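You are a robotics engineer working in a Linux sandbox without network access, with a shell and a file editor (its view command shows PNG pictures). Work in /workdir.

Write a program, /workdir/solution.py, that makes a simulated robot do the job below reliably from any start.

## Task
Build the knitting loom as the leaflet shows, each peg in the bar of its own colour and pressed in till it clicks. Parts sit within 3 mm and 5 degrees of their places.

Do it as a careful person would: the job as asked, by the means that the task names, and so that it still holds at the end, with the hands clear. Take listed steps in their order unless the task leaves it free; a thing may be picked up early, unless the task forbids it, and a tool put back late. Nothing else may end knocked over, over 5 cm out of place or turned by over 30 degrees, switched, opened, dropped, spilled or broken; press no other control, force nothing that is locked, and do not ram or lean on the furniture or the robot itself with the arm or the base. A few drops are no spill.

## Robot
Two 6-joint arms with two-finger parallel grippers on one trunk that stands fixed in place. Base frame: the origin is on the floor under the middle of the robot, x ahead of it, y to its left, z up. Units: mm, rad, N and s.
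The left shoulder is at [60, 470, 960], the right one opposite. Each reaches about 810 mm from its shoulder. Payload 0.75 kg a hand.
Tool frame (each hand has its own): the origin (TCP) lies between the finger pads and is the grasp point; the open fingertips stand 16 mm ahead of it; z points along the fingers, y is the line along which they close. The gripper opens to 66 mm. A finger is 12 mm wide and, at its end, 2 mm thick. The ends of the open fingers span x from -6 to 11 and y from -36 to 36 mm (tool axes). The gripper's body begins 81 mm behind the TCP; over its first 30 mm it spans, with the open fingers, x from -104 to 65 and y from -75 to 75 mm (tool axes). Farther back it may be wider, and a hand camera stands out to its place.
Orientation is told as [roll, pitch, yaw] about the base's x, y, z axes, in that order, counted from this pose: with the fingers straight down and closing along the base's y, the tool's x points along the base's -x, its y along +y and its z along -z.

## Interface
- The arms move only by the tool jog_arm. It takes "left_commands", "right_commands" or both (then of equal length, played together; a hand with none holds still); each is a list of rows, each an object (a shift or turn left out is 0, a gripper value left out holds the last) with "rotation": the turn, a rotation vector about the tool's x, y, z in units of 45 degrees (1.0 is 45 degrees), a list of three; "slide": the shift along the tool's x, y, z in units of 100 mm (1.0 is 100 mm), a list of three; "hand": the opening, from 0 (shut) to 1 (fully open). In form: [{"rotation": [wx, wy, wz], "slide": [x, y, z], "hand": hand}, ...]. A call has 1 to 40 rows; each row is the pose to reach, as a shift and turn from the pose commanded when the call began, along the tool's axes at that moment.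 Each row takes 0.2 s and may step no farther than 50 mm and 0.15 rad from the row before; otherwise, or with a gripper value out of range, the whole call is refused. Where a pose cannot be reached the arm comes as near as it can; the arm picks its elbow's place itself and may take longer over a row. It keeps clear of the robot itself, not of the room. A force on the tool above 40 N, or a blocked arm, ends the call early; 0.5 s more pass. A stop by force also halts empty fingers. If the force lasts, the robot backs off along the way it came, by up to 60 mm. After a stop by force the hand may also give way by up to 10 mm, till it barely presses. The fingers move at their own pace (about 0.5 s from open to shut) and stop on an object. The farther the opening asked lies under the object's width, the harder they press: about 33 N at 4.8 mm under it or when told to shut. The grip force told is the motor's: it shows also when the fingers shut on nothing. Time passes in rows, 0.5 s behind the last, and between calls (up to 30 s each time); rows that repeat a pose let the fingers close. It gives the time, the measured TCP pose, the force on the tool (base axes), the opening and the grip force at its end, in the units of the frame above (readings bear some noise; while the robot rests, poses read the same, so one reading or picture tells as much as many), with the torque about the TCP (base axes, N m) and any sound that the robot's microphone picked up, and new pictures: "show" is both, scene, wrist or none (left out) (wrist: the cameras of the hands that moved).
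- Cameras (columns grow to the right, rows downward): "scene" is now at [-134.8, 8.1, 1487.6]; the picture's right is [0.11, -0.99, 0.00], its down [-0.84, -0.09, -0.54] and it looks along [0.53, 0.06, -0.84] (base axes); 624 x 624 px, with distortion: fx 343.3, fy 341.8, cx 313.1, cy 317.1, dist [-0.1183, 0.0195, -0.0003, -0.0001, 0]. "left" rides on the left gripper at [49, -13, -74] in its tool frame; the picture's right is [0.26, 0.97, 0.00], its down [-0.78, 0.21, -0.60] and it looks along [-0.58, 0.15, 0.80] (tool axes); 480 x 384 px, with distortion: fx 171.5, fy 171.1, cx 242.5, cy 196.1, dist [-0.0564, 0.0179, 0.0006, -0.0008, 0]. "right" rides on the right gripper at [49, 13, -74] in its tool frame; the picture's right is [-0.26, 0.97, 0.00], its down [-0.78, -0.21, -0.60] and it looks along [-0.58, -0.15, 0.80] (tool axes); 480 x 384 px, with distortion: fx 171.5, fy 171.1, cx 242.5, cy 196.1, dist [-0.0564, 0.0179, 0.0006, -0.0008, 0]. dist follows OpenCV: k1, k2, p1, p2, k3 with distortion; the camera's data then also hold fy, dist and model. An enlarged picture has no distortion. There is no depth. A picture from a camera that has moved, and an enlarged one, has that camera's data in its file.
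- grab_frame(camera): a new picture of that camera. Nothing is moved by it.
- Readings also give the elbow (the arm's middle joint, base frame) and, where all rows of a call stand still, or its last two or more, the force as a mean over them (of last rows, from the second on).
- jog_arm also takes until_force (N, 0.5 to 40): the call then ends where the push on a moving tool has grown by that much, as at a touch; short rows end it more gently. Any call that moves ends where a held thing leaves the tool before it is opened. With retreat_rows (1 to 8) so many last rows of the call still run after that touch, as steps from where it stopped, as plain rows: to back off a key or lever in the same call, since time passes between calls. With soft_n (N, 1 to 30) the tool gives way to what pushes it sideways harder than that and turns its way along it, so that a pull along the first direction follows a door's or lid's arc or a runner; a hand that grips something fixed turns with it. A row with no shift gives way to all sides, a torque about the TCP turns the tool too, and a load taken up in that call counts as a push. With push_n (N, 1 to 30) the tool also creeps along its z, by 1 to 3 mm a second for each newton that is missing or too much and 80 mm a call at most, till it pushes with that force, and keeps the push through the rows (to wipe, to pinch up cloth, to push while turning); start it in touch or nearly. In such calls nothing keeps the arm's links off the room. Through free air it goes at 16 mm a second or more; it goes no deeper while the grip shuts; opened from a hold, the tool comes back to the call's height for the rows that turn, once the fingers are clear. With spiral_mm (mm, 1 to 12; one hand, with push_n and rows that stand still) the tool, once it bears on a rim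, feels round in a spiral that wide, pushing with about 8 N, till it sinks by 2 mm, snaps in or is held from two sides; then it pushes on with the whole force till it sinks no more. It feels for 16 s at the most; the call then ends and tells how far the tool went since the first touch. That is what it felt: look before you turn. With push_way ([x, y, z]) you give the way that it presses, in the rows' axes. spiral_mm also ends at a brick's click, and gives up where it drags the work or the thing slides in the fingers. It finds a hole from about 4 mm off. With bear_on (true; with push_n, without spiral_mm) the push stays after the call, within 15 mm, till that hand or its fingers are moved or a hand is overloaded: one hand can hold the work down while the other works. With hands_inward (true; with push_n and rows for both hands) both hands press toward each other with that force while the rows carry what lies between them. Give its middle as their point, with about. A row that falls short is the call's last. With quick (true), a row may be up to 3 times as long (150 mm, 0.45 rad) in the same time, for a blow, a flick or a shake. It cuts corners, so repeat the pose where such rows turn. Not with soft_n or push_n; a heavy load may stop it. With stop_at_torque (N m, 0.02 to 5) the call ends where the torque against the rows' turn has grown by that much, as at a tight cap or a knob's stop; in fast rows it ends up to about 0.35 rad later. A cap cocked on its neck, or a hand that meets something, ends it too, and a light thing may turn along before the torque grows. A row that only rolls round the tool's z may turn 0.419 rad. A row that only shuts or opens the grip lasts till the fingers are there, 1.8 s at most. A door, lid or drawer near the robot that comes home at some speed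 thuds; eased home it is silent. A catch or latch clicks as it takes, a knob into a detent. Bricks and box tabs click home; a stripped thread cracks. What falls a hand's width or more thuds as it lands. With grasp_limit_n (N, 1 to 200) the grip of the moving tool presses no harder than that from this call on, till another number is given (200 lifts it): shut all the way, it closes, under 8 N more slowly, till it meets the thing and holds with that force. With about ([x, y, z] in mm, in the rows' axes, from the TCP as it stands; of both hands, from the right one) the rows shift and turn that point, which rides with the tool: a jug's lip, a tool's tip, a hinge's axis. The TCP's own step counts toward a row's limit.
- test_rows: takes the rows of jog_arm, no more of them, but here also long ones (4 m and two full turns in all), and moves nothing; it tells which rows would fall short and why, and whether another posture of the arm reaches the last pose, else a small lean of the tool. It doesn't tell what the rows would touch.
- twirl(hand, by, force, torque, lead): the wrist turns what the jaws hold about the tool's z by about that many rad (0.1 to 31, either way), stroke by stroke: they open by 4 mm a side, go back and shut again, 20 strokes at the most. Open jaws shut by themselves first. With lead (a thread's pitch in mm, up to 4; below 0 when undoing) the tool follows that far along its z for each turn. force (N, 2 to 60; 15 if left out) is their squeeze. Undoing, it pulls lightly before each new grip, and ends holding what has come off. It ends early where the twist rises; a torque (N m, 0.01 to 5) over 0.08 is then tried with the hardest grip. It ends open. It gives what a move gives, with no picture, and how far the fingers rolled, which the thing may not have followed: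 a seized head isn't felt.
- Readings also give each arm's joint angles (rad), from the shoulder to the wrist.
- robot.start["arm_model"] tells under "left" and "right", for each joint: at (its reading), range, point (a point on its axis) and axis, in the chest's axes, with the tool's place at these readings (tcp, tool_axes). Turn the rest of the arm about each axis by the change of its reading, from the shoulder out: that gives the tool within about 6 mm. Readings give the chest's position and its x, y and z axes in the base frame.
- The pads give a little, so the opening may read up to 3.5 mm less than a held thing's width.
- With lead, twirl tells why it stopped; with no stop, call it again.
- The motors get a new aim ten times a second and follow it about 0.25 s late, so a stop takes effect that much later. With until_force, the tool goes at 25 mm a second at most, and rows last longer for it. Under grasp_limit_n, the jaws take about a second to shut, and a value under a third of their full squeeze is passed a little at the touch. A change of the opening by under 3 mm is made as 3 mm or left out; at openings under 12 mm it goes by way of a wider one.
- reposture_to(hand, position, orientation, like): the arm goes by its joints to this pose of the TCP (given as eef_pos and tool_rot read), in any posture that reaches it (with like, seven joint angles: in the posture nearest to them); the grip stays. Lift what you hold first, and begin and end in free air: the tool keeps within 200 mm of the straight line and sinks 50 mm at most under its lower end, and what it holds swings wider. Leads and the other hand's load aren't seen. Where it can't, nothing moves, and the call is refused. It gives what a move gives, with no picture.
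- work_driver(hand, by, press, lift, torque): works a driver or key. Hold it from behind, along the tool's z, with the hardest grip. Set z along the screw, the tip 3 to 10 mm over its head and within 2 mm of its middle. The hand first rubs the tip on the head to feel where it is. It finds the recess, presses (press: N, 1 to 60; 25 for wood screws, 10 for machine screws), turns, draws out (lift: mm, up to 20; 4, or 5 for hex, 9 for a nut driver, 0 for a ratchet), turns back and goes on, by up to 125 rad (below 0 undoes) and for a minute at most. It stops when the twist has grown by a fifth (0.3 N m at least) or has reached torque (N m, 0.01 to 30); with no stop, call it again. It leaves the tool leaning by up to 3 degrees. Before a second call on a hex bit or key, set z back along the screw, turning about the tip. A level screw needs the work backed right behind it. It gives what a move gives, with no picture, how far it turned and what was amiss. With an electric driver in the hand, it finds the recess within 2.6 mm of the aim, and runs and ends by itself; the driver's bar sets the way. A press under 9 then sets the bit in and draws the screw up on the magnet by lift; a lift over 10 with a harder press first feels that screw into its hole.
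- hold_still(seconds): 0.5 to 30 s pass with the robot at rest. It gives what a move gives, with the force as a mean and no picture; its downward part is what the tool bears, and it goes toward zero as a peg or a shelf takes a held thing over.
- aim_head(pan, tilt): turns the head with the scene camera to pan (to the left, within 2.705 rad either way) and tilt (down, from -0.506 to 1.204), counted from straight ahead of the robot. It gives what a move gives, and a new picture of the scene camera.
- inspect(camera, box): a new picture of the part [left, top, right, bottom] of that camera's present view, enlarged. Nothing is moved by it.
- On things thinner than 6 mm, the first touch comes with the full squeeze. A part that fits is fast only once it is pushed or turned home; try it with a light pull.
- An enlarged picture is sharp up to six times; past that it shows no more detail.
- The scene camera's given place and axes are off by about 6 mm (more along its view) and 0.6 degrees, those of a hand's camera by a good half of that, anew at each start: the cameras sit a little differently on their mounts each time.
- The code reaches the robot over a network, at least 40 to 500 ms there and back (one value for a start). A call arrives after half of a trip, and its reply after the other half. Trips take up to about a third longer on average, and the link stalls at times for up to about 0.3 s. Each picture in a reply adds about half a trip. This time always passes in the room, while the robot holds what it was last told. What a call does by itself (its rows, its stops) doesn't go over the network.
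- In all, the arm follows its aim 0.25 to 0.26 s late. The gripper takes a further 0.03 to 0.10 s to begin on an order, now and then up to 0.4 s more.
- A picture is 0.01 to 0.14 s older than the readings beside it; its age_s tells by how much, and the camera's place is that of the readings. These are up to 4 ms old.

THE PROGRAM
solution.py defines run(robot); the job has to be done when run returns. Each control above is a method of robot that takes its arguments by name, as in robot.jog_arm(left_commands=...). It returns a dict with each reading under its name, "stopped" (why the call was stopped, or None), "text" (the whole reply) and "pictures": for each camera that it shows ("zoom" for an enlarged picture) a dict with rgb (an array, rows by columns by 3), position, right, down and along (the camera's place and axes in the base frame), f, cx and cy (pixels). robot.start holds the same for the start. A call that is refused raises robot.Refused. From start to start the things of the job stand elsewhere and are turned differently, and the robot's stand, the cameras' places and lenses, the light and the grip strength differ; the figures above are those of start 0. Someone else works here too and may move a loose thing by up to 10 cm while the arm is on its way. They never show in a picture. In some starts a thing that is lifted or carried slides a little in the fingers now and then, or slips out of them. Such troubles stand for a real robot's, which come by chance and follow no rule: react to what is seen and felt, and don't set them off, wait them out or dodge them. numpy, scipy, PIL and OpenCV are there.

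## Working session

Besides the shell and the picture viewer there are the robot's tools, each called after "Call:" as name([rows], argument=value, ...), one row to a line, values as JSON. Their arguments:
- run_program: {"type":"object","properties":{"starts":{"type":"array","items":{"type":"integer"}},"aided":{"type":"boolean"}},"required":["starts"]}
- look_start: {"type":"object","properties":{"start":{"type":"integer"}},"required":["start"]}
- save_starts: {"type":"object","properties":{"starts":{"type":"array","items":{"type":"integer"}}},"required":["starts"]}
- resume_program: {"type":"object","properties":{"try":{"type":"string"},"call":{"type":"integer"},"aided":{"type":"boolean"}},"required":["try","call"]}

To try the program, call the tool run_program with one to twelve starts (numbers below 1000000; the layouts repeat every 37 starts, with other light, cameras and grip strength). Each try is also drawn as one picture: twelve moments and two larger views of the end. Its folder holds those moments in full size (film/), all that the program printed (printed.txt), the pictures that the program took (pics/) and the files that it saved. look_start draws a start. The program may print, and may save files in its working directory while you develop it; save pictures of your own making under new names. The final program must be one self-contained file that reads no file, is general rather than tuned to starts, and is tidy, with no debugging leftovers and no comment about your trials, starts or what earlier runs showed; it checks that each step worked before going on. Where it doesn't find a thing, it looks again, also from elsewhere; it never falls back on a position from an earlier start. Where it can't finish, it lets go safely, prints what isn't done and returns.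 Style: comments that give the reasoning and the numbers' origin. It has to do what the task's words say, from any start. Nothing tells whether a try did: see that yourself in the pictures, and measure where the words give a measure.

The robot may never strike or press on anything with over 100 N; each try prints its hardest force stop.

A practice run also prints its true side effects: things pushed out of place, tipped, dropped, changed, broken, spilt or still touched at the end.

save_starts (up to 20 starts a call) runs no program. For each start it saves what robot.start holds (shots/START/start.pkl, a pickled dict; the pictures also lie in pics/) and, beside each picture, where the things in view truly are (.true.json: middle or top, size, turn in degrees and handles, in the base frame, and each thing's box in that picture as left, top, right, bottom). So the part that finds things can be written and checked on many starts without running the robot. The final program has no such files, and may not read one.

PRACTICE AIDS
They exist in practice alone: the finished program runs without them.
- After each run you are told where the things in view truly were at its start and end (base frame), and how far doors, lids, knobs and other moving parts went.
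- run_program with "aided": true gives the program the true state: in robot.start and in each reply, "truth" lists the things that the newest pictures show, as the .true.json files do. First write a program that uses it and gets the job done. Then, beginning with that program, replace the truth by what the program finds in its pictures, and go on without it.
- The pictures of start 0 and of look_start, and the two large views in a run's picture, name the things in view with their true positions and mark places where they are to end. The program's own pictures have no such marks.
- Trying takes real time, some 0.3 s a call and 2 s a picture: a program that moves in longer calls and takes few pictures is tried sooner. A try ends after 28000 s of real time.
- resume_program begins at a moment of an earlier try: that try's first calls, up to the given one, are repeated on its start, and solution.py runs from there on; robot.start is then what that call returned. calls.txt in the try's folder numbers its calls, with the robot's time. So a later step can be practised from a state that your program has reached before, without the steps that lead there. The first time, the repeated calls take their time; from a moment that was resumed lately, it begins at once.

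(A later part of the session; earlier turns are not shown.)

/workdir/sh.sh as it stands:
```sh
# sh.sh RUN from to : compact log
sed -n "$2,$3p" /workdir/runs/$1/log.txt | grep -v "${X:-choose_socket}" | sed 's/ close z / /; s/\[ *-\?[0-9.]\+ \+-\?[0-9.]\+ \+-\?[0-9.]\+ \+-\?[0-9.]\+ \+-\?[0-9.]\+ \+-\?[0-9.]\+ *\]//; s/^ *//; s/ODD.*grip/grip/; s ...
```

Call:
run_program(starts=[148,149,150,151,152,153,154,155,156,157,158,159], aided=true)

```text
start 148: the program ran to its end; ended at 888 s after 464 calls; force stops 0; side effects: none; picture: runs/040_start148/film.png
truly, at the start (base frame, mm): loom bar middle [474.0, 150.0, 749.0], turned -15.0 degrees; loom bar middle [476.0, 72.0, 749.0], turned -2.0 degrees; loom bar middle [304.0, 123.0, 749.0], turned 87.0 degrees; loom bar middle [624.0, 114.0, 749.0], turned 85.0 degrees; loom peg middle [442.0, -87.0, 770.0], turned 92.0 degrees; loom peg middle [550.0, -83.0, 770.0], turned 92.0 degrees; loom peg middle [405.0, -50.0, 770.0], turned 92.0 degrees; loom peg middle [513.0, -47.0, 770.0], turned 92.0 degrees; loom peg middle [477.0, -48.0, 770.0], turned 92.0 degrees; loom peg middle [585.0, -44.0, 770.0], turned 92.0 degrees; loom peg middle [514.0, -85.0, 770.0], turned 92.0 degrees; loom peg middle [586.0, -82.0, 770.0], turned 92.0 degrees; loom peg middle [441.0, -49.0, 770.0], turned 92.0 degrees; loom peg middle [478.0, -86.0, 770.0], turned 92.0 degrees; loom peg middle [549.0, -46.0, 770.0], turned 92.0 degrees; loom peg middle [406.0, -88.0, 770.0], turned 92.0 degrees
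truly, at the end (base frame, mm): loom bar middle [367.0, 121.0, 749.0], turned -1.0 degrees; loom bar middle [366.0, 31.0, 749.0], turned -1.0 degrees; loom bar middle [322.0, 77.0, 749.0], turned 89.0 degrees; loom bar middle [412.0, 75.0, 749.0], turned 90.0 degrees; loom peg middle [322.0, 122.0, 768.0], turned 118.0 degrees; loom peg middle [412.0, 120.0, 768.0], turned 117.0 degrees; loom peg middle [321.0, 32.0, 768.0], turned 105.0 degrees; loom peg middle [381.0, 31.0, 768.0], turned 100.0 degrees; loom peg middle [382.0, 121.0, 768.0], turned 76.0 degrees; loom peg middle [352.0, 121.0, 768.0], turned 148.0 degrees; loom peg middle [411.0, 30.0, 768.0], turned 106.0 degrees; loom peg middle [351.0, 31.0, 768.0], turned 140.0 degrees; loom peg middle [322.0, 92.0, 768.0], turned 109.0 degrees; loom peg middle [322.0, 62.0, 768.0], turned 113.0 degrees; loom peg middle [412.0, 90.0, 768.0], turned 103.0 degrees; loom peg middle [412.0, 60.0, 768.0], turned 94.0 degrees
The loom is built: four bars joined and twelve pegs clicked in.

start 149: the program ran to its end; ended at 840 s after 476 calls; force stops 0; side effects: none; picture: runs/040_start149/film.png
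truly, at the start (base frame, mm): loom bar middle [419.0, 169.0, 749.0], turned 27.0 degrees; loom bar middle [469.0, 56.0, 749.0], turned 9.0 degrees; loom bar middle [305.0, 89.0, 749.0], turned 101.0 degrees; loom bar middle [575.0, 41.0, 749.0], turned 86.0 degrees; loom peg middle [370.0, -88.0, 770.0], turned 91.0 degrees; loom peg middle [478.0, -85.0, 770.0], turned 91.0 degrees; loom peg middle [333.0, -51.0, 770.0], turned 91.0 degrees; loom peg middle [441.0, -48.0, 770.0], turned 91.0 degrees; loom peg middle [405.0, -49.0, 770.0], turned 91.0 degrees; loom peg middle [513.0, -46.0, 770.0], turned 91.0 degrees; loom peg middle [442.0, -86.0, 770.0], turned 91.0 degrees; loom peg middle [514.0, -84.0, 770.0], turned 91.0 degrees; loom peg middle [369.0, -50.0, 770.0], turned 91.0 degrees; loom peg middle [406.0, -87.0, 770.0], turned 91.0 degrees; loom peg middle [477.0, -47.0, 770.0], turned 91.0 degrees; loom peg middle [334.0, -89.0, 770.0], turned 91.0 degrees
truly, at the end (base frame, mm): loom bar middle [365.0, 111.0, 749.0], turned -8.0 degrees; loom bar middle [352.0, 21.0, 749.0], turned -8.0 degrees; loom bar middle [314.0, 72.0, 749.0], turned 82.0 degrees; loom bar middle [403.0, 60.0, 749.0], turned 82.0 degrees; loom peg middle [320.0, 117.0, 768.0], turned 76.0 degrees; loom peg middle [350.0, 113.0, 768.0], turned 145.0 degrees; loom peg middle [397.0, 15.0, 768.0], turned 100.0 degrees; loom peg middle [308.0, 28.0, 768.0], turned 61.0 degrees; loom peg middle [409.0, 104.0, 768.0], turned 90.0 degrees; loom peg middle [380.0, 109.0, 768.0], turned 121.0 degrees; loom peg middle [338.0, 24.0, 768.0], turned 130.0 degrees; loom peg middle [367.0, 19.0, 768.0], turned 91.0 degrees; loom peg middle [316.0, 87.0, 768.0], turned 96.0 degrees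; loom peg middle [312.0, 58.0, 768.0], turned 96.0 degrees; loom peg middle [405.0, 74.0, 768.0], turned 107.0 degrees; loom peg middle [401.0, 45.0, 768.0], turned 78.0 degrees
Looking again: cannot make out the yellow bar.
The loom is built: four bars joined and twelve pegs clicked in.

start 150: the program ran to its end; ended at 812 s after 489 calls; force stops 0; side effects: none; picture: runs/040_start150/film.png
truly, at the start (base frame, mm): loom bar middle [425.0, 167.0, 749.0], turned 6.0 degrees; loom bar middle [479.0, 81.0, 749.0], turned -3.0 degrees; loom bar middle [357.0, 63.0, 749.0], turned 91.0 degrees; loom bar middle [615.0, 146.0, 749.0], turned 123.0 degrees; loom peg middle [447.0, -72.0, 770.0], turned 72.0 degrees; loom peg middle [550.0, -105.0, 770.0], turned 72.0 degrees; loom peg middle [425.0, -25.0, 770.0], turned 72.0 degrees; loom peg middle [528.0, -58.0, 770.0], turned 72.0 degrees; loom peg middle [493.0, -47.0, 770.0], turned 72.0 degrees; loom peg middle [596.0, -80.0, 770.0], turned 72.0 degrees; loom peg middle [516.0, -94.0, 770.0], turned 72.0 degrees; loom peg middle [584.0, -117.0, 770.0], turned 72.0 degrees; loom peg middle [459.0, -36.0, 770.0], turned 72.0 degrees; loom peg middle [482.0, -83.0, 770.0], turned 72.0 degrees; loom peg middle [562.0, -69.0, 770.0], turned 72.0 degrees; loom peg middle [413.0, -61.0, 770.0], turned 72.0 degrees
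truly, at the end (base frame, mm): loom bar middle [385.0, 111.0, 749.0], turned -37.0 degrees; loom bar middle [333.0, 38.0, 749.0], turned -37.0 degrees; loom bar middle [323.0, 101.0, 749.0], turned 55.0 degrees; loom bar middle [395.0, 48.0, 749.0], turned 55.0 degrees; loom peg middle [373.0, 120.0, 768.0], turned 61.0 degrees; loom peg middle [421.0, 84.0, 768.0], turned 71.0 degrees; loom peg middle [297.0, 65.0, 768.0], turned 87.0 degrees; loom peg middle [369.0, 11.0, 768.0], turned 86.0 degrees; loom peg middle [349.0, 138.0, 768.0], turned 80.0 degrees; loom peg middle [397.0, 102.0, 768.0], turned 67.0 degrees; loom peg middle [321.0, 47.0, 768.0], turned 84.0 degrees; loom peg middle [345.0, 29.0, 768.0], turned 91.0 degrees; loom peg middle [331.0, 114.0, 768.0], turned 105.0 degrees; loom peg middle [314.0, 89.0, 768.0], turned 78.0 degrees; loom peg middle [403.0, 60.0, 768.0], turned 90.0 degrees; loom peg middle [386.0, 35.0, 768.0], turned 79.0 degrees
The loom is built: four bars joined and twelve pegs clicked in.

start 151: the program ran to its end; ended at 623 s after 360 calls; force stops 0; side effects: none; picture: runs/040_start151/film.png
truly, at the start (base frame, mm): loom bar middle [460.0, 190.0, 749.0], turned 9.0 degrees; loom bar middle [464.0, 98.0, 749.0], turned -32.0 degrees; loom bar middle [332.0, 164.0, 749.0], turned 84.0 degrees; loom bar middle [611.0, 116.0, 749.0], turned 85.0 degrees; loom peg middle [457.0, -103.0, 770.0], turned 106.0 degrees; loom peg middle [561.0, -74.0, 770.0], turned 106.0 degrees; loom peg middle [412.0, -76.0, 770.0], turned 106.0 degrees; loom peg middle [516.0, -47.0, 770.0], turned 106.0 degrees; loom peg middle [482.0, -57.0, 770.0], turned 106.0 degrees; loom peg middle [586.0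, -27.0, 770.0], turned 106.0 degrees; loom peg middle [527.0, -83.0, 770.0], turned 106.0 degrees; loom peg middle [596.0, -64.0, 770.0], turned 106.0 degrees; loom peg middle [447.0, -66.0, 770.0], turned 106.0 degrees; loom peg middle [492.0, -93.0, 770.0], turned 106.0 degrees; loom peg middle [551.0, -37.0, 770.0], turned 106.0 degrees; loom peg middle [423.0, -113.0, 770.0], turned 106.0 degrees
truly, at the end (base frame, mm): loom bar middle [391.0, 83.0, 749.0], turned -33.0 degrees; loom bar middle [341.0, 8.0, 749.0], turned -33.0 degrees; loom bar middle [329.0, 70.0, 749.0], turned 57.0 degrees; loom bar middle [404.0, 21.0, 749.0], turned 56.0 degrees; loom peg middle [378.0, 92.0, 768.0], turned 124.0 degrees; loom peg middle [428.0, 59.0, 768.0], turned 124.0 degrees; loom peg middle [379.0, -16.0, 768.0], turned 123.0 degrees; loom peg middle [515.0, -50.0, 770.0], turned 106.0 degrees; loom peg middle [353.0, 108.0, 768.0], turned 132.0 degrees; loom peg middle [584.0, -31.0, 770.0], turned 106.0 degrees; loom peg middle [304.0, 33.0, 768.0], turned 131.0 degrees; loom peg middle [594.0, -67.0, 770.0], turned 106.0 degrees; loom peg middle [446.0, -70.0, 770.0], turned 105.0 degrees; loom peg middle [490.0, -96.0, 770.0], turned 106.0 degrees; loom peg middle [549.0, -41.0, 770.0], turned 106.0 degrees; loom peg middle [421.0, -116.0, 770.0], turned 105.0 degrees
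Looking again: cannot make out the teal bar.
Looking again: the arm falls short.
Looking again: the hand's camera knows nothing that it sees.
Looking again: the hand's camera knows nothing that it sees.
Looking again: the hand's camera knows nothing that it sees.
Looking again: something holds the hand up.
Looking again: the hand's camera knows nothing that it sees.
Looking again: something holds the hand up.
Looking again: the hand's camera knows nothing that it sees.
Not done: a pink peg, a pink peg, a teal peg, a purple peg, a purple peg, a yellow peg, a yellow peg

start 152: the program ran to its end; ended at 839 s after 536 calls; force stops 0; side effects: none; picture: runs/040_start152/film.png
truly, at the start (base frame, mm): loom bar middle [427.0, 262.0, 749.0], turned 23.0 degrees; loom bar middle [404.0, 118.0, 749.0], turned 2.0 degrees; loom bar middle [309.0, 219.0, 749.0], turned 79.0 degrees; loom bar middle [620.0, 193.0, 749.0], turned 114.0 degrees; loom peg middle [423.0, 8.0, 770.0], turned 100.0 degrees; loom peg middle [530.0, 27.0, 770.0], turned 100.0 degrees; loom peg middle [381.0, 39.0, 770.0], turned 100.0 degrees; loom peg middle [488.0, 58.0, 770.0], turned 100.0 degrees; loom peg middle [452.0, 52.0, 770.0], turned 100.0 degrees; loom peg middle [558.0, 70.0, 770.0], turned 100.0 degrees; loom peg middle [494.0, 21.0, 770.0], turned 100.0 degrees; loom peg middle [565.0, 33.0, 770.0], turned 100.0 degrees; loom peg middle [417.0, 45.0, 770.0], turned 100.0 degrees; loom peg middle [459.0, 14.0, 770.0], turned 100.0 degrees; loom peg middle [523.0, 64.0, 770.0], turned 100.0 degrees; loom peg middle [388.0, 2.0, 770.0], turned 100.0 degrees
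truly, at the end (base frame, mm): loom bar middle [499.0, 237.0, 749.0], turned -32.0 degrees; loom bar middle [452.0, 161.0, 749.0], turned -32.0 degrees; loom bar middle [437.0, 223.0, 749.0], turned 59.0 degrees; loom bar middle [514.0, 175.0, 749.0], turned -122.0 degrees; loom peg middle [461.0, 261.0, 768.0], turned 111.0 degrees; loom peg middle [512.0, 229.0, 768.0], turned 107.0 degrees; loom peg middle [490.0, 137.0, 768.0], turned 121.0 degrees; loom peg middle [414.0, 184.0, 768.0], turned 80.0 degrees; loom peg middle [538.0, 214.0, 768.0], turned 132.0 degrees; loom peg middle [486.0, 245.0, 768.0], turned 76.0 degrees; loom peg middle [439.0, 168.0, 768.0], turned 73.0 degrees; loom peg middle [465.0, 153.0, 768.0], turned 117.0 degrees; loom peg middle [430.0, 210.0, 768.0], turned 120.0 degrees; loom peg middle [445.0, 236.0, 768.0], turned 159.0 degrees; loom peg middle [506.0, 163.0, 768.0], turned 110.0 degrees; loom peg middle [522.0, 188.0, 768.0], turned 135.0 degrees
Looking again: cannot make out the purple bar.
The loom is built: four bars joined and twelve pegs clicked in.

start 153: the program ran to its end; ended at 783 s after 436 calls; force stops 0; side effects: none; picture: runs/040_start153/film.png
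truly, at the start (base frame, mm): loom bar middle [448.0, 144.0, 749.0], turned 5.0 degrees; loom bar middle [474.0, 37.0, 749.0], turned -9.0 degrees; loom bar middle [316.0, 83.0, 749.0], turned 120.0 degrees; loom bar middle [600.0, 141.0, 749.0], turned 97.0 degrees; loom peg middle [412.0, -91.0, 770.0], turned 89.0 degrees; loom peg middle [520.0, -92.0, 770.0], turned 89.0 degrees; loom peg middle [377.0, -53.0, 770.0], turned 89.0 degrees; loom peg middle [485.0, -54.0, 770.0], turned 89.0 degrees; loom peg middle [449.0, -53.0, 770.0], turned 89.0 degrees; loom peg middle [557.0, -55.0, 770.0], turned 89.0 degrees; loom peg middle [484.0, -92.0, 770.0], turned 89.0 degrees; loom peg middle [556.0, -93.0, 770.0], turned 89.0 degrees; loom peg middle [413.0, -53.0, 770.0], turned 89.0 degrees; loom peg middle [448.0, -91.0, 770.0], turned 89.0 degrees; loom peg middle [521.0, -54.0, 770.0], turned 89.0 degrees; loom peg middle [376.0, -91.0, 770.0], turned 89.0 degrees
truly, at the end (base frame, mm): loom bar middle [383.0, 119.0, 749.0], turned -18.0 degrees; loom bar middle [356.0, 33.0, 749.0], turned -18.0 degrees; loom bar middle [327.0, 90.0, 749.0], turned -107.0 degrees; loom bar middle [412.0, 61.0, 749.0], turned 73.0 degrees; loom peg middle [369.0, 123.0, 768.0], turned 84.0 degrees; loom peg middle [340.0, 133.0, 768.0], turned 121.0 degrees; loom peg middle [342.0, 37.0, 768.0], turned 89.0 degrees; loom peg middle [399.0, 19.0, 768.0], turned 100.0 degrees; loom peg middle [426.0, 104.0, 768.0], turned 138.0 degrees; loom peg middle [397.0, 114.0, 768.0], turned 133.0 degrees; loom peg middle [313.0, 47.0, 768.0], turned 116.0 degrees; loom peg middle [370.0, 28.0, 768.0], turned 82.0 degrees; loom peg middle [331.0, 104.0, 768.0], turned 100.0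 degrees; loom peg middle [322.0, 75.0, 768.0], turned 104.0 degrees; loom peg middle [416.0, 76.0, 768.0], turned 103.0 degrees; loom peg middle [408.0, 47.0, 768.0], turned 74.0 degrees
The loom is built: four bars joined and twelve pegs clicked in.

start 154: the program ran to its end; ended at 1025 s after 514 calls; force stops 0; side effects: none; picture: runs/040_start154/film.png
truly, at the start (base frame, mm): loom bar middle [430.0, 179.0, 749.0], turned 18.0 degrees; loom bar middle [435.0, 79.0, 749.0], turned -2.0 degrees; loom bar middle [334.0, 69.0, 749.0], turned 90.0 degrees; loom bar middle [552.0, 82.0, 749.0], turned 85.0 degrees; loom peg middle [421.0, -102.0, 770.0], turned 93.0 degrees; loom peg middle [529.0, -96.0, 770.0], turned 93.0 degrees; loom peg middle [383.0, -66.0, 770.0], turned 93.0 degrees; loom peg middle [491.0, -60.0, 770.0], turned 93.0 degrees; loom peg middle [455.0, -62.0, 770.0], turned 93.0 degrees; loom peg middle [563.0, -56.0, 770.0], turned 93.0 degrees; loom peg middle [493.0, -98.0, 770.0], turned 93.0 degrees; loom peg middle [565.0, -94.0, 770.0], turned 93.0 degrees; loom peg middle [419.0, -64.0, 770.0], turned 93.0 degrees; loom peg middle [457.0, -100.0, 770.0], turned 93.0 degrees; loom peg middle [527.0, -58.0, 770.0], turned 93.0 degrees; loom peg middle [385.0, -104.0, 770.0], turned 93.0 degrees
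truly, at the end (base frame, mm): loom bar middle [362.0, 105.0, 749.0], turned -7.0 degrees; loom bar middle [352.0, 16.0, 749.0], turned -7.0 degrees; loom bar middle [313.0, 66.0, 749.0], turned 83.0 degrees; loom bar middle [402.0, 54.0, 749.0], turned 83.0 degrees; loom peg middle [348.0, 107.0, 768.0], turned 145.0 degrees; loom peg middle [318.0, 111.0, 768.0], turned 126.0 degrees; loom peg middle [337.0, 18.0, 768.0], turned 111.0 degrees; loom peg middle [307.0, 21.0, 768.0], turned 113.0 degrees; loom peg middle [407.0, 99.0, 768.0], turned 141.0 degrees; loom peg middle [377.0, 103.0, 768.0], turned 125.0 degrees; loom peg middle [396.0, 10.0, 768.0], turned 107.0 degrees; loom peg middle [367.0, 14.0, 768.0], turned 103.0 degrees; loom peg middle [314.0, 81.0, 768.0], turned 109.0 degrees; loom peg middle [311.0, 51.0, 768.0], turned 116.0 degrees; loom peg middle [403.0, 69.0, 768.0], turned 108.0 degrees; loom peg middle [400.0, 40.0, 768.0], turned 84.0 degrees
The loom is built: four bars joined and twelve pegs clicked in.

start 155: the program ran to its end; ended at 795 s after 470 calls; force stops 0; side effects: none; picture: runs/040_start155/film.png
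truly, at the start (base frame, mm): loom bar middle [456.0, 178.0, 749.0], turned 1.0 degrees; loom bar middle [489.0, 83.0, 749.0], turned -2.0 degrees; loom bar middle [306.0, 193.0, 749.0], turned 105.0 degrees; loom bar middle [607.0, 100.0, 749.0], turned 105.0 degrees; loom peg middle [388.0, -87.0, 770.0], turned 99.0 degrees; loom peg middle [495.0, -70.0, 770.0], turned 99.0 degrees; loom peg middle [347.0, -55.0, 770.0], turned 99.0 degrees; loom peg middle [453.0, -38.0, 770.0], turned 99.0 degrees; loom peg middle [418.0, -44.0, 770.0], turned 99.0 degrees; loom peg middle [525.0, -27.0, 770.0], turned 99.0 degrees; loom peg middle [459.0, -76.0, 770.0], turned 99.0 degrees; loom peg middle [530.0, -65.0, 770.0], turned 99.0 degrees; loom peg middle [382.0, -49.0, 770.0], turned 99.0 degrees; loom peg middle [424.0, -81.0, 770.0], turned 99.0 degrees; loom peg middle [489.0, -33.0, 770.0], turned 99.0 degrees; loom peg middle [353.0, -93.0, 770.0], turned 99.0 degrees
truly, at the end (base frame, mm): loom bar middle [352.0, 112.0, 749.0], turned 0.0 degrees; loom bar middle [352.0, 22.0, 749.0], turned 0.0 degrees; loom bar middle [307.0, 66.0, 749.0], turned 91.0 degrees; loom bar middle [397.0, 67.0, 749.0], turned 90.0 degrees; loom peg middle [337.0, 111.0, 768.0], turned 105.0 degrees; loom peg middle [307.0, 111.0, 768.0], turned 130.0 degrees; loom peg middle [337.0, 22.0, 768.0], turned 78.0 degrees; loom peg middle [307.0, 21.0, 768.0], turned 113.0 degrees; loom peg middle [397.0, 112.0, 768.0], turned 90.0 degrees; loom peg middle [367.0, 112.0, 768.0], turned 135.0 degrees; loom peg middle [397.0, 22.0, 768.0], turned 108.0 degrees; loom peg middle [367.0, 22.0, 768.0], turned 106.0 degrees; loom peg middle [307.0, 51.0, 768.0], turned 106.0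 degrees; loom peg middle [307.0, 81.0, 768.0], turned 116.0 degrees; loom peg middle [397.0, 82.0, 768.0], turned 110.0 degrees; loom peg middle [397.0, 52.0, 768.0], turned 90.0 degrees
Looking again: cannot make out the yellow bar.
The loom is built: four bars joined and twelve pegs clicked in.

start 156: the program ran to its end; ended at 782 s after 469 calls; force stops 0; side effects: none; picture: runs/040_start156/film.png
truly, at the start (base frame, mm): loom bar middle [452.0, 133.0, 749.0], turned -17.0 degrees; loom bar middle [438.0, 44.0, 749.0], turned 15.0 degrees; loom bar middle [338.0, 167.0, 749.0], turned 101.0 degrees; loom bar middle [621.0, 86.0, 749.0], turned 116.0 degrees; loom peg middle [400.0, -73.0, 770.0], turned 83.0 degrees; loom peg middle [507.0, -87.0, 770.0], turned 83.0 degrees; loom peg middle [369.0, -31.0, 770.0], turned 83.0 degrees; loom peg middle [476.0, -45.0, 770.0], turned 83.0 degrees; loom peg middle [440.0, -40.0, 770.0], turned 83.0 degrees; loom peg middle [547.0, -54.0, 770.0], turned 83.0 degrees; loom peg middle [471.0, -83.0, 770.0], turned 83.0 degrees; loom peg middle [543.0, -92.0, 770.0], turned 83.0 degrees; loom peg middle [405.0, -36.0, 770.0], turned 83.0 degrees; loom peg middle [435.0, -78.0, 770.0], turned 83.0 degrees; loom peg middle [512.0, -50.0, 770.0], turned 83.0 degrees; loom peg middle [364.0, -69.0, 770.0], turned 83.0 degrees
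truly, at the end (base frame, mm): loom bar middle [362.0, 129.0, 749.0], turned -8.0 degrees; loom bar middle [350.0, 40.0, 749.0], turned -8.0 degrees; loom bar middle [311.0, 91.0, 749.0], turned 82.0 degrees; loom bar middle [400.0, 78.0, 749.0], turned 82.0 degrees; loom peg middle [347.0, 131.0, 768.0], turned 82.0 degrees; loom peg middle [317.0, 136.0, 768.0], turned 125.0 degrees; loom peg middle [335.0, 42.0, 768.0], turned 40.0 degrees; loom peg middle [394.0, 34.0, 768.0], turned 94.0 degrees; loom peg middle [406.0, 123.0, 768.0], turned 47.0 degrees; loom peg middle [377.0, 127.0, 768.0], turned 96.0 degrees; loom peg middle [365.0, 38.0, 768.0], turned 90.0 degrees; loom peg middle [305.0, 46.0, 768.0], turned 115.0 degrees; loom peg middle [313.0, 106.0, 768.0], turned 93.0 degrees; loom peg middle [309.0, 76.0, 768.0], turned 95.0 degrees; loom peg middle [402.0, 93.0, 768.0], turned 94.0 degrees; loom peg middle [398.0, 63.0, 768.0], turned 64.0 degrees
The loom is built: four bars joined and twelve pegs clicked in.

start 157: the program ran to its end; ended at 893 s after 477 calls; force stops 0; side effects: none; picture: runs/040_start157/film.png
truly, at the start (base frame, mm): loom bar middle [428.0, 169.0, 749.0], turned -4.0 degrees; loom bar middle [441.0, 68.0, 749.0], turned -19.0 degrees; loom bar middle [303.0, 186.0, 749.0], turned 86.0 degrees; loom bar middle [572.0, 166.0, 749.0], turned 58.0 degrees; loom peg middle [412.0, -59.0, 770.0], turned 85.0 degrees; loom peg middle [519.0, -68.0, 770.0], turned 85.0 degrees; loom peg middle [379.0, -18.0, 770.0], turned 85.0 degrees; loom peg middle [487.0, -27.0, 770.0], turned 85.0 degrees; loom peg middle [451.0, -24.0, 770.0], turned 85.0 degrees; loom peg middle [559.0, -33.0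, 770.0], turned 85.0 degrees; loom peg middle [484.0, -65.0, 770.0], turned 85.0 degrees; loom peg middle [555.0, -71.0, 770.0], turned 85.0 degrees; loom peg middle [415.0, -21.0, 770.0], turned 85.0 degrees; loom peg middle [448.0, -62.0, 770.0], turned 85.0 degrees; loom peg middle [523.0, -30.0, 770.0], turned 85.0 degrees; loom peg middle [376.0, -56.0, 770.0], turned 85.0 degrees
truly, at the end (base frame, mm): loom bar middle [369.0, 143.0, 749.0], turned -7.0 degrees; loom bar middle [359.0, 54.0, 749.0], turned -7.0 degrees; loom bar middle [319.0, 104.0, 749.0], turned 84.0 degrees; loom bar middle [409.0, 93.0, 749.0], turned 84.0 degrees; loom peg middle [324.0, 148.0, 768.0], turned 80.0 degrees; loom peg middle [384.0, 141.0, 768.0], turned 124.0 degrees; loom peg middle [404.0, 48.0, 768.0], turned 90.0 degrees; loom peg middle [315.0, 59.0, 768.0], turned 105.0 degrees; loom peg middle [414.0, 138.0, 768.0], turned 68.0 degrees; loom peg middle [354.0, 145.0, 768.0], turned 94.0 degrees; loom peg middle [345.0, 55.0, 768.0], turned 132.0 degrees; loom peg middle [374.0, 52.0, 768.0], turned 99.0 degrees; loom peg middle [321.0, 118.0, 768.0], turned 109.0 degrees; loom peg middle [318.0, 89.0, 768.0], turned 114.0 degrees; loom peg middle [411.0, 108.0, 768.0], turned 106.0 degrees; loom peg middle [407.0, 78.0, 768.0], turned 98.0 degrees
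The loom is built: four bars joined and twelve pegs clicked in.

start 158: the program ran to its end; ended at 974 s after 502 calls; force stops 0; side effects: none; picture: runs/040_start158/film.png
truly, at the start (base frame, mm): loom bar middle [451.0, 160.0, 749.0], turned -23.0 degrees; loom bar middle [443.0, 66.0, 749.0], turned 22.0 degrees; loom bar middle [325.0, 88.0, 749.0], turned 113.0 degrees; loom bar middle [557.0, 88.0, 749.0], turned 104.0 degrees; loom peg middle [336.0, -64.0, 770.0], turned 85.0 degrees; loom peg middle [443.0, -73.0, 770.0], turned 85.0 degrees; loom peg middle [303.0, -23.0, 770.0], turned 85.0 degrees; loom peg middle [411.0, -32.0, 770.0], turned 85.0 degrees; loom peg middle [375.0, -29.0, 770.0], turned 85.0 degrees; loom peg middle [482.0, -38.0, 770.0], turned 85.0 degrees; loom peg middle [408.0, -70.0, 770.0], turned 85.0 degrees; loom peg middle [479.0, -76.0, 770.0], turned 85.0 degrees; loom peg middle [339.0, -26.0, 770.0], turned 85.0 degrees; loom peg middle [372.0, -67.0, 770.0], turned 85.0 degrees; loom peg middle [447.0, -35.0, 770.0], turned 85.0 degrees; loom peg middle [300.0, -61.0, 770.0], turned 85.0 degrees
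truly, at the end (base frame, mm): loom bar middle [392.0, 126.0, 749.0], turned -10.0 degrees; loom bar middle [378.0, 37.0, 749.0], turned -10.0 degrees; loom bar middle [341.0, 90.0, 749.0], turned 81.0 degrees; loom bar middle [429.0, 74.0, 749.0], turned 81.0 degrees; loom peg middle [348.0, 134.0, 768.0], turned 142.0 degrees; loom peg middle [377.0, 129.0, 768.0], turned 98.0 degrees; loom peg middle [422.0, 30.0, 768.0], turned 87.0 degrees; loom peg middle [334.0, 45.0, 768.0], turned 81.0 degrees; loom peg middle [436.0, 119.0, 768.0], turned 90.0 degrees; loom peg middle [407.0, 124.0, 768.0], turned 100.0 degrees; loom peg middle [363.0, 40.0, 768.0], turned 131.0 degrees; loom peg middle [393.0, 35.0, 768.0], turned 88.0 degrees; loom peg middle [343.0, 105.0, 768.0], turned 63.0 degrees; loom peg middle [339.0, 75.0, 768.0], turned 79.0 degrees; loom peg middle [432.0, 89.0, 768.0], turned 75.0 degrees; loom peg middle [427.0, 59.0, 768.0], turned 54.0 degrees
Looking again: stopped in row 1 (left hand): the held thing left the tool; the commanded pose is now the measured one.
The purple bar has slipped out of the fingers.
The loom is built: four bars joined and twelve pegs clicked in.

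start 159: the program ran to its end; ended at 947 s after 459 calls; force stops 0; side effects: none; picture: runs/040_start159/film.png
truly, at the start (base frame, mm): loom bar middle [432.0, 172.0, 749.0], turned -6.0 degrees; loom bar middle [484.0, 72.0, 749.0], turned 28.0 degrees; loom bar middle [368.0, 65.0, 749.0], turned 72.0 degrees; loom bar middle [603.0, 138.0, 749.0], turned 107.0 degrees; loom peg middle [356.0, -73.0, 770.0], turned 88.0 degrees; loom peg middle [464.0, -77.0, 770.0], turned 88.0 degrees; loom peg middle [321.0, -34.0, 770.0], turned 88.0 degrees; loom peg middle [429.0, -38.0, 770.0], turned 88.0 degrees; loom peg middle [393.0, -37.0, 770.0], turned 88.0 degrees; loom peg middle [501.0, -40.0, 770.0], turned 88.0 degrees; loom peg middle [428.0, -76.0, 770.0], turned 88.0 degrees; loom peg middle [500.0, -78.0, 770.0], turned 88.0 degrees; loom peg middle [357.0, -35.0, 770.0], turned 88.0 degrees; loom peg middle [392.0, -75.0, 770.0], turned 88.0 degrees; loom peg middle [465.0, -39.0, 770.0], turned 88.0 degrees; loom peg middle [320.0, -72.0, 770.0], turned 88.0 degrees
truly, at the end (base frame, mm): loom bar middle [390.0, 129.0, 749.0], turned -18.0 degrees; loom bar middle [364.0, 43.0, 749.0], turned -18.0 degrees; loom bar middle [334.0, 100.0, 749.0], turned 73.0 degrees; loom bar middle [420.0, 72.0, 749.0], turned 73.0 degrees; loom peg middle [347.0, 143.0, 768.0], turned 83.0 degrees; loom peg middle [404.0, 125.0, 768.0], turned 110.0 degrees; loom peg middle [407.0, 29.0, 768.0], turned 93.0 degrees; loom peg middle [321.0, 57.0, 768.0], turned 54.0 degrees; loom peg middle [433.0, 115.0, 768.0], turned 91.0 degrees; loom peg middle [375.0, 134.0, 768.0], turned 136.0 degrees; loom peg middle [350.0, 48.0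, 768.0], turned 124.0 degrees; loom peg middle [378.0, 39.0, 768.0], turned 80.0 degrees; loom peg middle [338.0, 115.0, 768.0], turned 113.0 degrees; loom peg middle [330.0, 86.0, 768.0], turned 111.0 degrees; loom peg middle [424.0, 87.0, 768.0], turned 101.0 degrees; loom peg middle [415.0, 58.0, 768.0], turned 115.0 degrees
Looking again: cannot make out the pink bar.
The loom is built: four bars joined and twelve pegs clicked in.
```

```bash
cd /workdir; d=runs/040_start151; n=$(grep -n "Looking again" $d/log.txt | head -1 | cut -d: -f1); W=190 sh sh.sh ${d#runs/} $((n-22)) $((n+75))
```

```text
choose_bar_grasp left [-3. 0. 20.] z[ 0. 0. -1.] y[-0. -1. 0.] 32.0 True strain 0.0 
locate (5.3s)
v002 c11 l wide w OK yellowbb 214:0.99 
v003 c13 l close w OK yellowbb 214:0.98 
miss 1.31 h21.1 a0.3 F[ 2. -2. 3.] w32.0 lag[-2.6 5.2 -6.8] 
v004 c15 l close w OK yellowbb 204:0.96 
miss 1.92 h-0.1 a0.3 F[ 1. -0. 3.] w32.0 lag[-2.6 5.2 -6.8] 
seek_held 139:0.97 [ 1.68 0.03 19.6 ] x[57.3 0.32 0.13] z[ 0.13 0.07 -57.3 ] w18.8 
choose_aside 304.0 172.0 83.9 (0.6s)
lay c18 t34 left
v005 c21 l wide w OK yellowbb 138:0.96 grip [ 1.7 0. 19.6] [ 0. 0. -57.]
v006 c23 l wide w OK yellowbb 138:0.97 grip [ 1.7 0. 19.6] [ 0. 0. -57.]
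miss 0.33 h5.7 a0.2 F[ 3. -2. 4.] w18.8 lag[-3.7 6.3 -7.1] 
v007 c25 l wide w OK yellowbb 139:0.97 grip [ 1.7 -0. 19.6] [ 0. 0. -57.]
miss 1.27 h0.1 a0.3 F[ 0. -0. 4.] w18.8 lag[-3.7 6.3 -7.1] 
survey c27 t48
v008 c30 h wide z OK tealbarb 249:0.73 pinkbarb 246:0.94 yellowbb 251:0.89 purplebb 246:0.98 racka 1775:0.88 
check_bars [] 165.66 33.28 128.24 111.83 
pick_bar c30 t54 teal bar
choose_bar_grasp left [ 3. 0. 20.] z[ 0. 0. -1.] y[0. 1. 0.] 32.0 True strain 0.0 
v009 c33 l wide w NO tealbarb 229:0.00 
v010 c33 l FIRST w NO tealbarb 221:0.00 
PRINT Looking again: cannot make out the teal bar.
survey c33 t61
v011 c36 h wide z OK tealbarb 249:0.00 pinkbarb 246:0.94 yellowbb 251:0.88 purplebb 247:0.96 racka 1775:0.88 ODD tealbarb 249:0.00 
seek teal bar True 394.6 219.9 12.9 139:0.14 (0.7s)
v012 c36 h OK tealbarb 241:0.76 pinkbarb 246:0.94 yellowbb 251:0.88 purplebb 247:0.96 racka 1775:0.88 
check_bars [] 153.24 77.65 92.83 186.28 
pick_bar c36 t67 teal bar
choose_bar_grasp left [ 3. 0. 20.] z[ 0. 0. -1.] y[0. 1. 0.] 66.0 True strain 0.0 
locate (2.7s)
v013 c41 l wide w OK tealbarb 138:0.96 
v014 c43 l close w OK tealbarb 232:0.99 
miss 2.16 h19.6 a0.2 F[ 2. -2. 3.] w66.0 lag[-1.9 3.5 -7.7] 
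v015 c45 l close w OK tealbarb 236:0.99 
miss 0.90 h21.5 a0.3 F[ 2. -2. 2.] w66.0 lag[-2.3 3.3 -7.5] 
v016 c47 l close w OK tealbarb 217:0.98 
miss 0.54 h0.4 a0.4 F[ 2. -1. 3.] w66.0 lag[-2.3 3.3 -7.5] 
seek_held 145:0.98 [ 3.54 -0.02 18.9 ] x[-57.3 -0.05 0.01] z[ -0.01 0.19 -57.3 ] w18.8 
lay c50 t91 left
v017 c53 l wide w OK tealbarb 150:0.98 grip [ 3.6 0. 18.8] [ -0. 0. -57.]
v018 c55 l wide w OK tealbarb 148:0.98 grip [ 3.6 -0. 18.9] [ -0. 0. -57.]
miss 0.79 h3.9 a0.2 F[ 2. -4. 3.] w18.8 lag[-3.1 3.4 -7.5] 
v019 c57 l wide w OK tealbarb 145:0.98 grip [ 3.6 -0. 18.9] [ 0. 0. -57.]
miss 1.61 h1.3 a0.3 F[-2. 1. 2.] w18.8 lag[-3.1 3.4 -7.5] 
survey c59 t105
v020 c62 h wide z OK tealbarb 235:0.95 pinkbarb 246:0.94 yellowbb 251:0.89 purplebb 248:0.96 racka 1775:0.88 
check_bars [1] 0.89 154.28 121.66 188.52 
pick_bar c62 t110 pink bar
choose_bar_grasp left [ 2.51 0. 20.96] z[ 0.15 0. -0.99] y[0. 1. 0.] 32.0 True strain 0.1 
v021 c65 l wide w OK pinkbarb 221:0.95 
v022 c67 l close w OK pinkbarb 211:0.98 
miss 0.63 h21.4 a0.3 F[ 3. -2. 3.] w31.8 lag[-2.4 3.2 -8.1] 
v023 c69 l close w OK pinkbarb 203:0.98 
miss 1.50 h-0.2 a0.5 F[-0. 1. 3.] w31.8 lag[-2.4 3.2 -8.1] 
seek_held 141:0.98 [ 4.37 0.02 19.92] x[-56.71 0.02 8.19] z[ -8.19 0.05 -56.71] w18.8 
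lay c72 t128 left
v024 c75 l wide w OK tealbarb 167:0.93 pinkbarb 144:0.98 grip [ 4.4 0. 19.8] [ -8. 0. -57.]
v025 c77 l close w OK tealbarb 82:0.95 pinkbarb 142:0.90 grip [ 4.4 0.1 19.9] [ -8. 0. -57.]
miss 2.62 h5.4 a0.3 F[ 2. -4. 1.] w18.8 lag[-2.1 3.3 -7.7] 
v026 c79 l OK tealbarb 86:0.95 pinkbarb 161:0.87 grip [ 4.3 0.1 19.8] [ -8. 0. -57.]
miss 1.13 h5.9 a0.3 F[ 0. -4. 2.] w18.8 lag[-2.5 3. -7.5] 
v027 c81 l OK tealbarb 80:0.96 pinkbarb 145:0.95 grip [ 4.3 0.2 19.8] [ -8. 0. -57.]
miss 0.72 h5.9 a0.2 F[ 2. -4. 3.] w18.8 lag[-2.7 3. -7.4] 
v028 c83 l OK tealbarb 75:0.95 pinkbarb 156:0.89 grip [ 4.3 0.1 19.8] [ -8. 0. -57.]
miss 1.10 h2.0 a0.3 F[ 2. -3. 2.] w18.8 lag[-2.7 3. -7.4] 
v029 c86 l OK tealbarb 86:0.93 pinkbarb 145:0.96 grip [ 4.3 0.2 19.8] [ -8. 0. -57.]
miss 0.84 h5.4 a0.2 F[ 1. -3. 3.] w18.8 lag[-3.2 2.9 -7. ] 
v030 c88 l OK tealbarb 82:0.96 pinkbarb 148:0.97 grip [ 4.3 0.2 19.8] [ -8. -0. -57.]
miss 0.74 h6.0 a0.1 F[ 2. -5. 2.] w18.8 lag[-3.1 2.6 -7. ] 
v031 c90 l OK tealbarb 78:0.93 pinkbarb 162:0.98 grip [ 4.3 0.2 19.8] [ -8. 0. -57.]
miss 1.97 h0.9 a0.2 F[-4. 6. 4.] w18.8 lag[-3.1 2.6 -7. ] 
v032 c93 l OK tealbarb 86:0.94 pinkbarb 139:0.96 grip [ 4.3 0.1 19.8] [ -8. -0. -57.]
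miss 1.48 h6.1 a0.0 F[ 1. -3. 2.] w18.8 lag[-3.4 3.2 -7. ] 
v033 c95 l OK tealbarb 80:0.96 pinkbarb 148:0.97 grip [ 4.3 0.2 19.8] [ -8. 0. -57.]
miss 0.91 h6.0 a0.1 F[ 1. -4. 3.] w18.8 lag[-3.4 3.6 -7.1] 
v034 c97 l OK tealbarb 81:0.97 pinkbarb 151:0.92 grip [ 4.3 0.1 19.8] [ -8. -0. -57.]
miss 1.04 h5.3 a0.1 F[ 2. -4. 2.] w18.8 lag[-3.1 3.4 -6.7] 
v035 c99 l OK tealbarb 81:0.96 pinkbarb 144:0.95 grip [ 4.3 0.2 19.8] [ -8. 0. -57.]
miss 1.26 h7.0 a0.3 F[ 2. -3. 3.] w18.8 lag[-2.7 3.7 -7. ] 
v036 c101 l OK tealbarb 81:0.96 pinkbarb 152:0.92 grip [ 4.3 0.1 19.8] [ -8. -0. -57.]
miss 1.10 h6.0 a0.1 F[ 0. -2. 2.] w18.8 lag[-3.1 4.2 -6.9] 
v037 c103 l OK tealbarb 73:0.96 pinkbarb 162:0.94 grip [ 4.3 0.1 19.9] [ -8. -0. -57.]
miss 1.26 h0.5 a0.2 F[ 2. -4. 2.] w18.8 lag[-3.1 4.2 -6.9] 
v038 c106 l OK tealbarb 85:0.96 pinkbarb 140:0.96 grip [ 4.2 0.1 19.8] [ -8. -0. -57.]
miss 0.45 h6.1 a0.3 F[ 1. -4. 2.] w18.8 lag[-3.1 4. -6.7] 
v039 c108 l OK tealbarb 73:0.95 pinkbarb 154:0.98 grip [ 4.3 0.2 19.8] [ -8. -0. -57.]
miss 0.96 h0.9 a0.2 F[ 1. -2. 3.] w18.8 lag[-3.1 4. -6.7] 
survey c110 t185
v040 c113 h wide z OK tealbarb 236:0.95 pinkbarb 247:0.94 yellowbb 251:0.89 purplebb 247:0.95 racka 1775:0.88 
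v041 c114 h OK tealbarb 232:0.97 pinkbarb 247:0.96 yellowbb 119:0.93 purplebb 0:0.50 racka 739:0.82 
check_bars [1, 2] 0.98 1.14 105.48 174.16 
pick_bar c114 t191 yellow bar
choose_bar_grasp left [-3. 0. 20.] z[ 0. 0. -1.] y[-0. -1. 0.] 32.0 True strain 0.0 
v042 c117 l wide w OK yellowbb 214:0.99 
v043 c119 l close w OK yellowbb 214:0.98 
miss 0.99 h22.1 a0.3 F[ 2. -3. 3.] w31.8 lag[-4.6 5.3 -7.5] 
v044 c121 l close w OK yellowbb 203:0.96 
```

View /workdir/runs/040_start151/film.png

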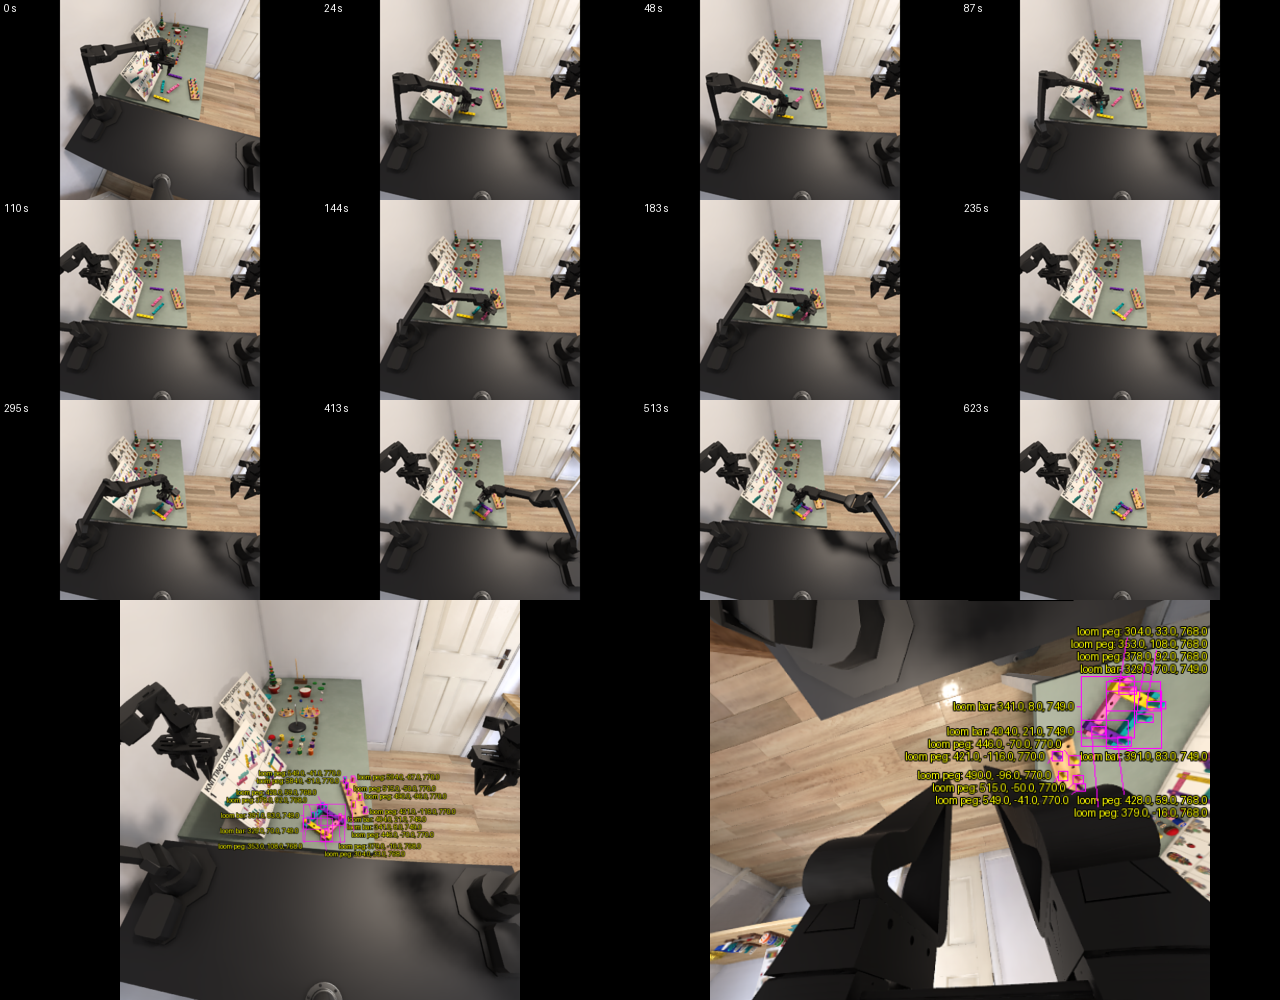

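```bash
cd /workdir; d=runs/040_start151; n=$(grep -n "falls short" $d/log.txt | head -1 | cut -d: -f1); sed -n "$((n-28)),$((n+70))p" $d/log.txt | sed 's/  */ /g' | cut -c1-170
```

```text
insert c282 t470 right teal bar
 v103 c285 r wide w OK [ 3.1 -0.6 0.2 1.5 0.5 -1.2] tealbarb 784:0.92 pinkpegp 105:0.96 grip [19.4 0.1 36.5] [-24. 0. -52.]
 v104 c287 r close z OK [ 3.2 -0.7 0.4 1.3 0.6 -1.2] tealbarb 293:0.93 pinkpegp 95:0.98 grip [19.3 0.2 36. ] [-24. 0. -52.]
 miss 1.77 h32.5 a0.4 F[0. 1. 4.] w8.8 lag[-1.1 2.8 4.3] 
 v105 c289 r close z OK [ 3.2 -0.6 0.2 1.2 0.7 -1.2] tealbarb 249:0.90 pinkpegp 104:0.98 grip [19.2 0.2 36.3] [-24. 0. -52.]
 miss 0.63 h17.9 a0.3 F[1. 2. 4.] w8.8 lag[-0.7 3. 4.6] 
 v106 c291 r close z OK [ 3.3 -1.3 0.2 1.4 0.9 -1.2] tealbarb 239:0.94 grip [18.8 0.5 36.5] [-24. 1. -52.]
 miss 0.87 h7.7 a0.7 F[-2. -2. 7.] w8.8 lag[-0.7 3. 4.6] 
 TEXT 292 jog_arm heard: snap
 press 16 snap F[ 1.3 2.3 23.4] (5.6s)
pick_peg c295 t492 (1, 1, -15.0, 45.0)
 choose_peg right [ 461.63 -105.15] yaw 0.74 off 0.00 tilt 0.45 
 v107 c298 r wide w OK [ 4.7 -0.5 0.2 2. 0.3 -1.1] racka 971:0.91 
 v108 c300 r close z OK [ 4.7 -0.6 -0.1 1.9 0.2 -1.2] tealpegp 138:0.96 
 miss 1.03 h25.3 a0.1 F[1. 2. 3.] w20.8 lag[-0.6 2.1 2.4] 
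 v109 c302 r close z OK [ 4.8 -0.5 -0.2 1.9 0.2 -1.2] tealpegp 125:0.97 
 miss 0.52 h-0.4 a0.2 F[0. 2. 4.] w20.8 lag[-0.6 2.1 2.4] 
 v110 c305 r close z OK [ 4.8 -0.5 -0.2 1.9 0.2 -1.2] tealpegp 105:0.98 grip [19.5 0.1 36.9] [-24. 0. -52.]
insert c305 t507 right teal bar
 v111 c308 r wide w OK [ 1.9 0.1 -0.2 1.3 0.7 -1.2] tealbarb 605:0.87 tealpegp 105:0.88 grip [19.9 -0.1 36.8] [-24. 0. -52.]
 v112 c310 r close z OK [ 1.9 -0. -0.3 1.3 0.6 -1.2] tealbarb 517:0.96 tealpegp 96:0.98 grip [19.6 0. 36.8] [-24. 0. -52.]
 miss 1.33 h29.6 a0.3 F[1. 3. 3.] w8.8 lag[-0.4 3.6 10.3] 
 v113 c312 r close z OK [ 1.9 -0.1 -0.3 1.3 0.6 -1.2] tealbarb 500:0.96 tealpegp 107:0.94 grip [19.6 0.1 36.7] [-24. 0. -52.]
 miss 0.59 h20.1 a0.2 F[1. 3. 4.] w8.8 lag[-0.2 3.3 9.7] 
 v114 c314 r close z OK [ 1.6 -0.8 -0.5 1.3 0.7 -1.2] tealbarb 478:0.90 grip [18.8 0.1 37. ] [-24. 1. -52.]
 miss 0.25 h10.4 a0.5 F[-3. -7. 8.] w8.8 lag[-0.2 3.3 9.7] 
 TEXT 315 jog_arm heard: snap
 press 16 snap F[ 2.3 6.4 21.3] (7.0s)
PRINT Looking again: the arm falls short.
survey c318 t531
 v115 c320 h wide z OK [-0.2 1.2 1. 0.7 0.2 0.1] tealbarb 1251:0.86 racka 1142:0.88 
 v116 c321 h close z OK [0.2 1.4 0.5 0.5 0.1 0.1] tealbarb 1143:0.91 racka 389:0.79 
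 check_pegs 0.9/0.61 -0.2/0.94 -0.1/0.75 -0.2/0.82 0.3/0.83 
pick_peg c321 t536 (1, 1, 15.0, 45.0)
 choose_peg right [588.08 -28.43] yaw 0.52 off -0.18 tilt 0.65 
PRINT Looking again: the hand's camera knows nothing that it sees.
survey c323 t542
 v117 c325 h wide z OK [-0.8 1.1 1.4 0.6 0.3 0.1] tealbarb 1255:0.86 racka 1144:0.89 
 v118 c326 h close z OK [-0.4 1.2 0.7 0.5 0.2 0.1] tealbarb 1142:0.91 racka 387:0.78 
 check_pegs 1.3/0.54 -0.2/0.94 -0.1/0.74 -0.2/0.88 0.3/0.86 
pick_peg c326 t547 (1, 1, 15.0, 45.0)
 choose_peg right [587.8 -28.53] yaw 0.61 off -0.09 tilt 0.65 
PRINT Looking again: the hand's camera knows nothing that it sees.
survey c328 t552
 v119 c330 h wide z OK [-1.1 0.9 1.4 0.7 0.3 0.1] tealbarb 1256:0.86 racka 1143:0.89 
 v120 c331 h close z OK [-0.7 1.1 0.7 0.5 0.2 0.2] tealbarb 1156:0.91 racka 388:0.79 
 check_pegs 1.3/0.54 -0.2/0.94 -0.3/0.76 -0.2/0.88 0.2/0.83 
pick_peg c331 t558 (1, 1, 15.0, 45.0)
 choose_peg right [587.52 -28.6 ] yaw 0.61 off -0.09 tilt 0.65 
PRINT Looking again: the hand's camera knows nothing that it sees.
survey c333 t563
 v121 c335 h wide z OK [-1.5 0.8 1.5 0.6 0.3 0.2] tealbarb 1254:0.85 racka 1142:0.90 
 v122 c336 h close z OK [-1.1 1. 0.7 0.5 0.2 0.2] tealbarb 1145:0.91 racka 384:0.78 
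 check_pegs 1.1/0.59 -0.2/0.94 -0.2/0.80 -0.2/0.88 0.2/0.84 
pick_peg c336 t568 (1, 1, 15.0, 45.0)
 choose_peg right [587.21 -28.7 ] yaw 0.61 off -0.09 tilt 0.55 
 locate [-0.2 -1.4 1.7 2.7 -0.3 -0.5] (2.6s)
 v123 c341 r wide w OK [ 1.8 0.9 1.7 2.3 0.1 -0.9] racka 415:0.87 
PRINT Looking again: something holds the hand up.
survey c341 t580
 v124 c343 h wide z OK [-1.9 0.5 1.5 0.7 0.3 0.2] tealbarb 1254:0.86 racka 1143:0.89 
 v125 c344 h close z OK [-1.5 0.7 0.7 0.5 0.2 0.2] tealbarb 1144:0.90 racka 387:0.79 
 check_pegs 1.0/0.57 -0.2/0.94 -0.1/0.76 -0.2/0.89 0.3/0.81 
pick_peg c344 t585 (1, 1, 15.0, 45.0)
 choose_peg right [586.75 -29.03] yaw 0.61 off -0.09 tilt 0.65 
PRINT Looking again: the hand's camera knows nothing that it sees.
survey c346 t590
 v126 c348 h wide z OK [-2.3 0.4 1.5 0.6 0.3 0.2] tealbarb 1262:0.85 racka 1142:0.90 
 v127 c349 h close z OK [-1.9 0.5 0.7 0.5 0.2 0.2] tealbarb 1151:0.90 racka 387:0.78 
 check_pegs 1.3/0.54 -0.2/0.94 -0.2/0.71 -0.2/0.83 0.3/0.83 
pick_peg c349 t596 (1, 1, 15.0, 45.0)
 choose_peg right [586.43 -29.09] yaw 0.52 off -0.18 tilt 0.65 
 locate [ 0.5 0. 2.4 2.3 0.2 -0.4] (1.5s)
 v128 c354 r wide w OK [ 1.3 0.9 1.4 2.3 0.4 -0.7] racka 369:0.96 
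PRINT Looking again: something holds the hand up.
survey c354 t607
 v129 c356 h wide z OK [-2.7 0.2 1.5 0.6 0.3 0.2] tealbarb 1249:0.86 racka 1143:0.89 
 v130 c357 h close z OK [-2.4 0.3 0.8 0.5 0.2 0.2] tealbarb 1161:0.90 racka 364:0.83 
 check_pegs 1.0/0.61 -0.2/0.90 -0.3/0.77 -0.3/0.83 0.2/0.78 
pick_peg c357 t612 (1, 1, 15.0, 45.0)
 choose_peg right [586.12 -29.1 ] yaw 0.70 off 0.00 tilt 0.65 
PRINT Looking again: the hand's camera knows nothing that it sees.
give_up c359 t618
PRINT Not done: a pink peg, a pink peg, a teal peg, a purple peg, a purple peg, a yellow peg, a yellow peg
END calls 360 clock 623.0 real 794
```

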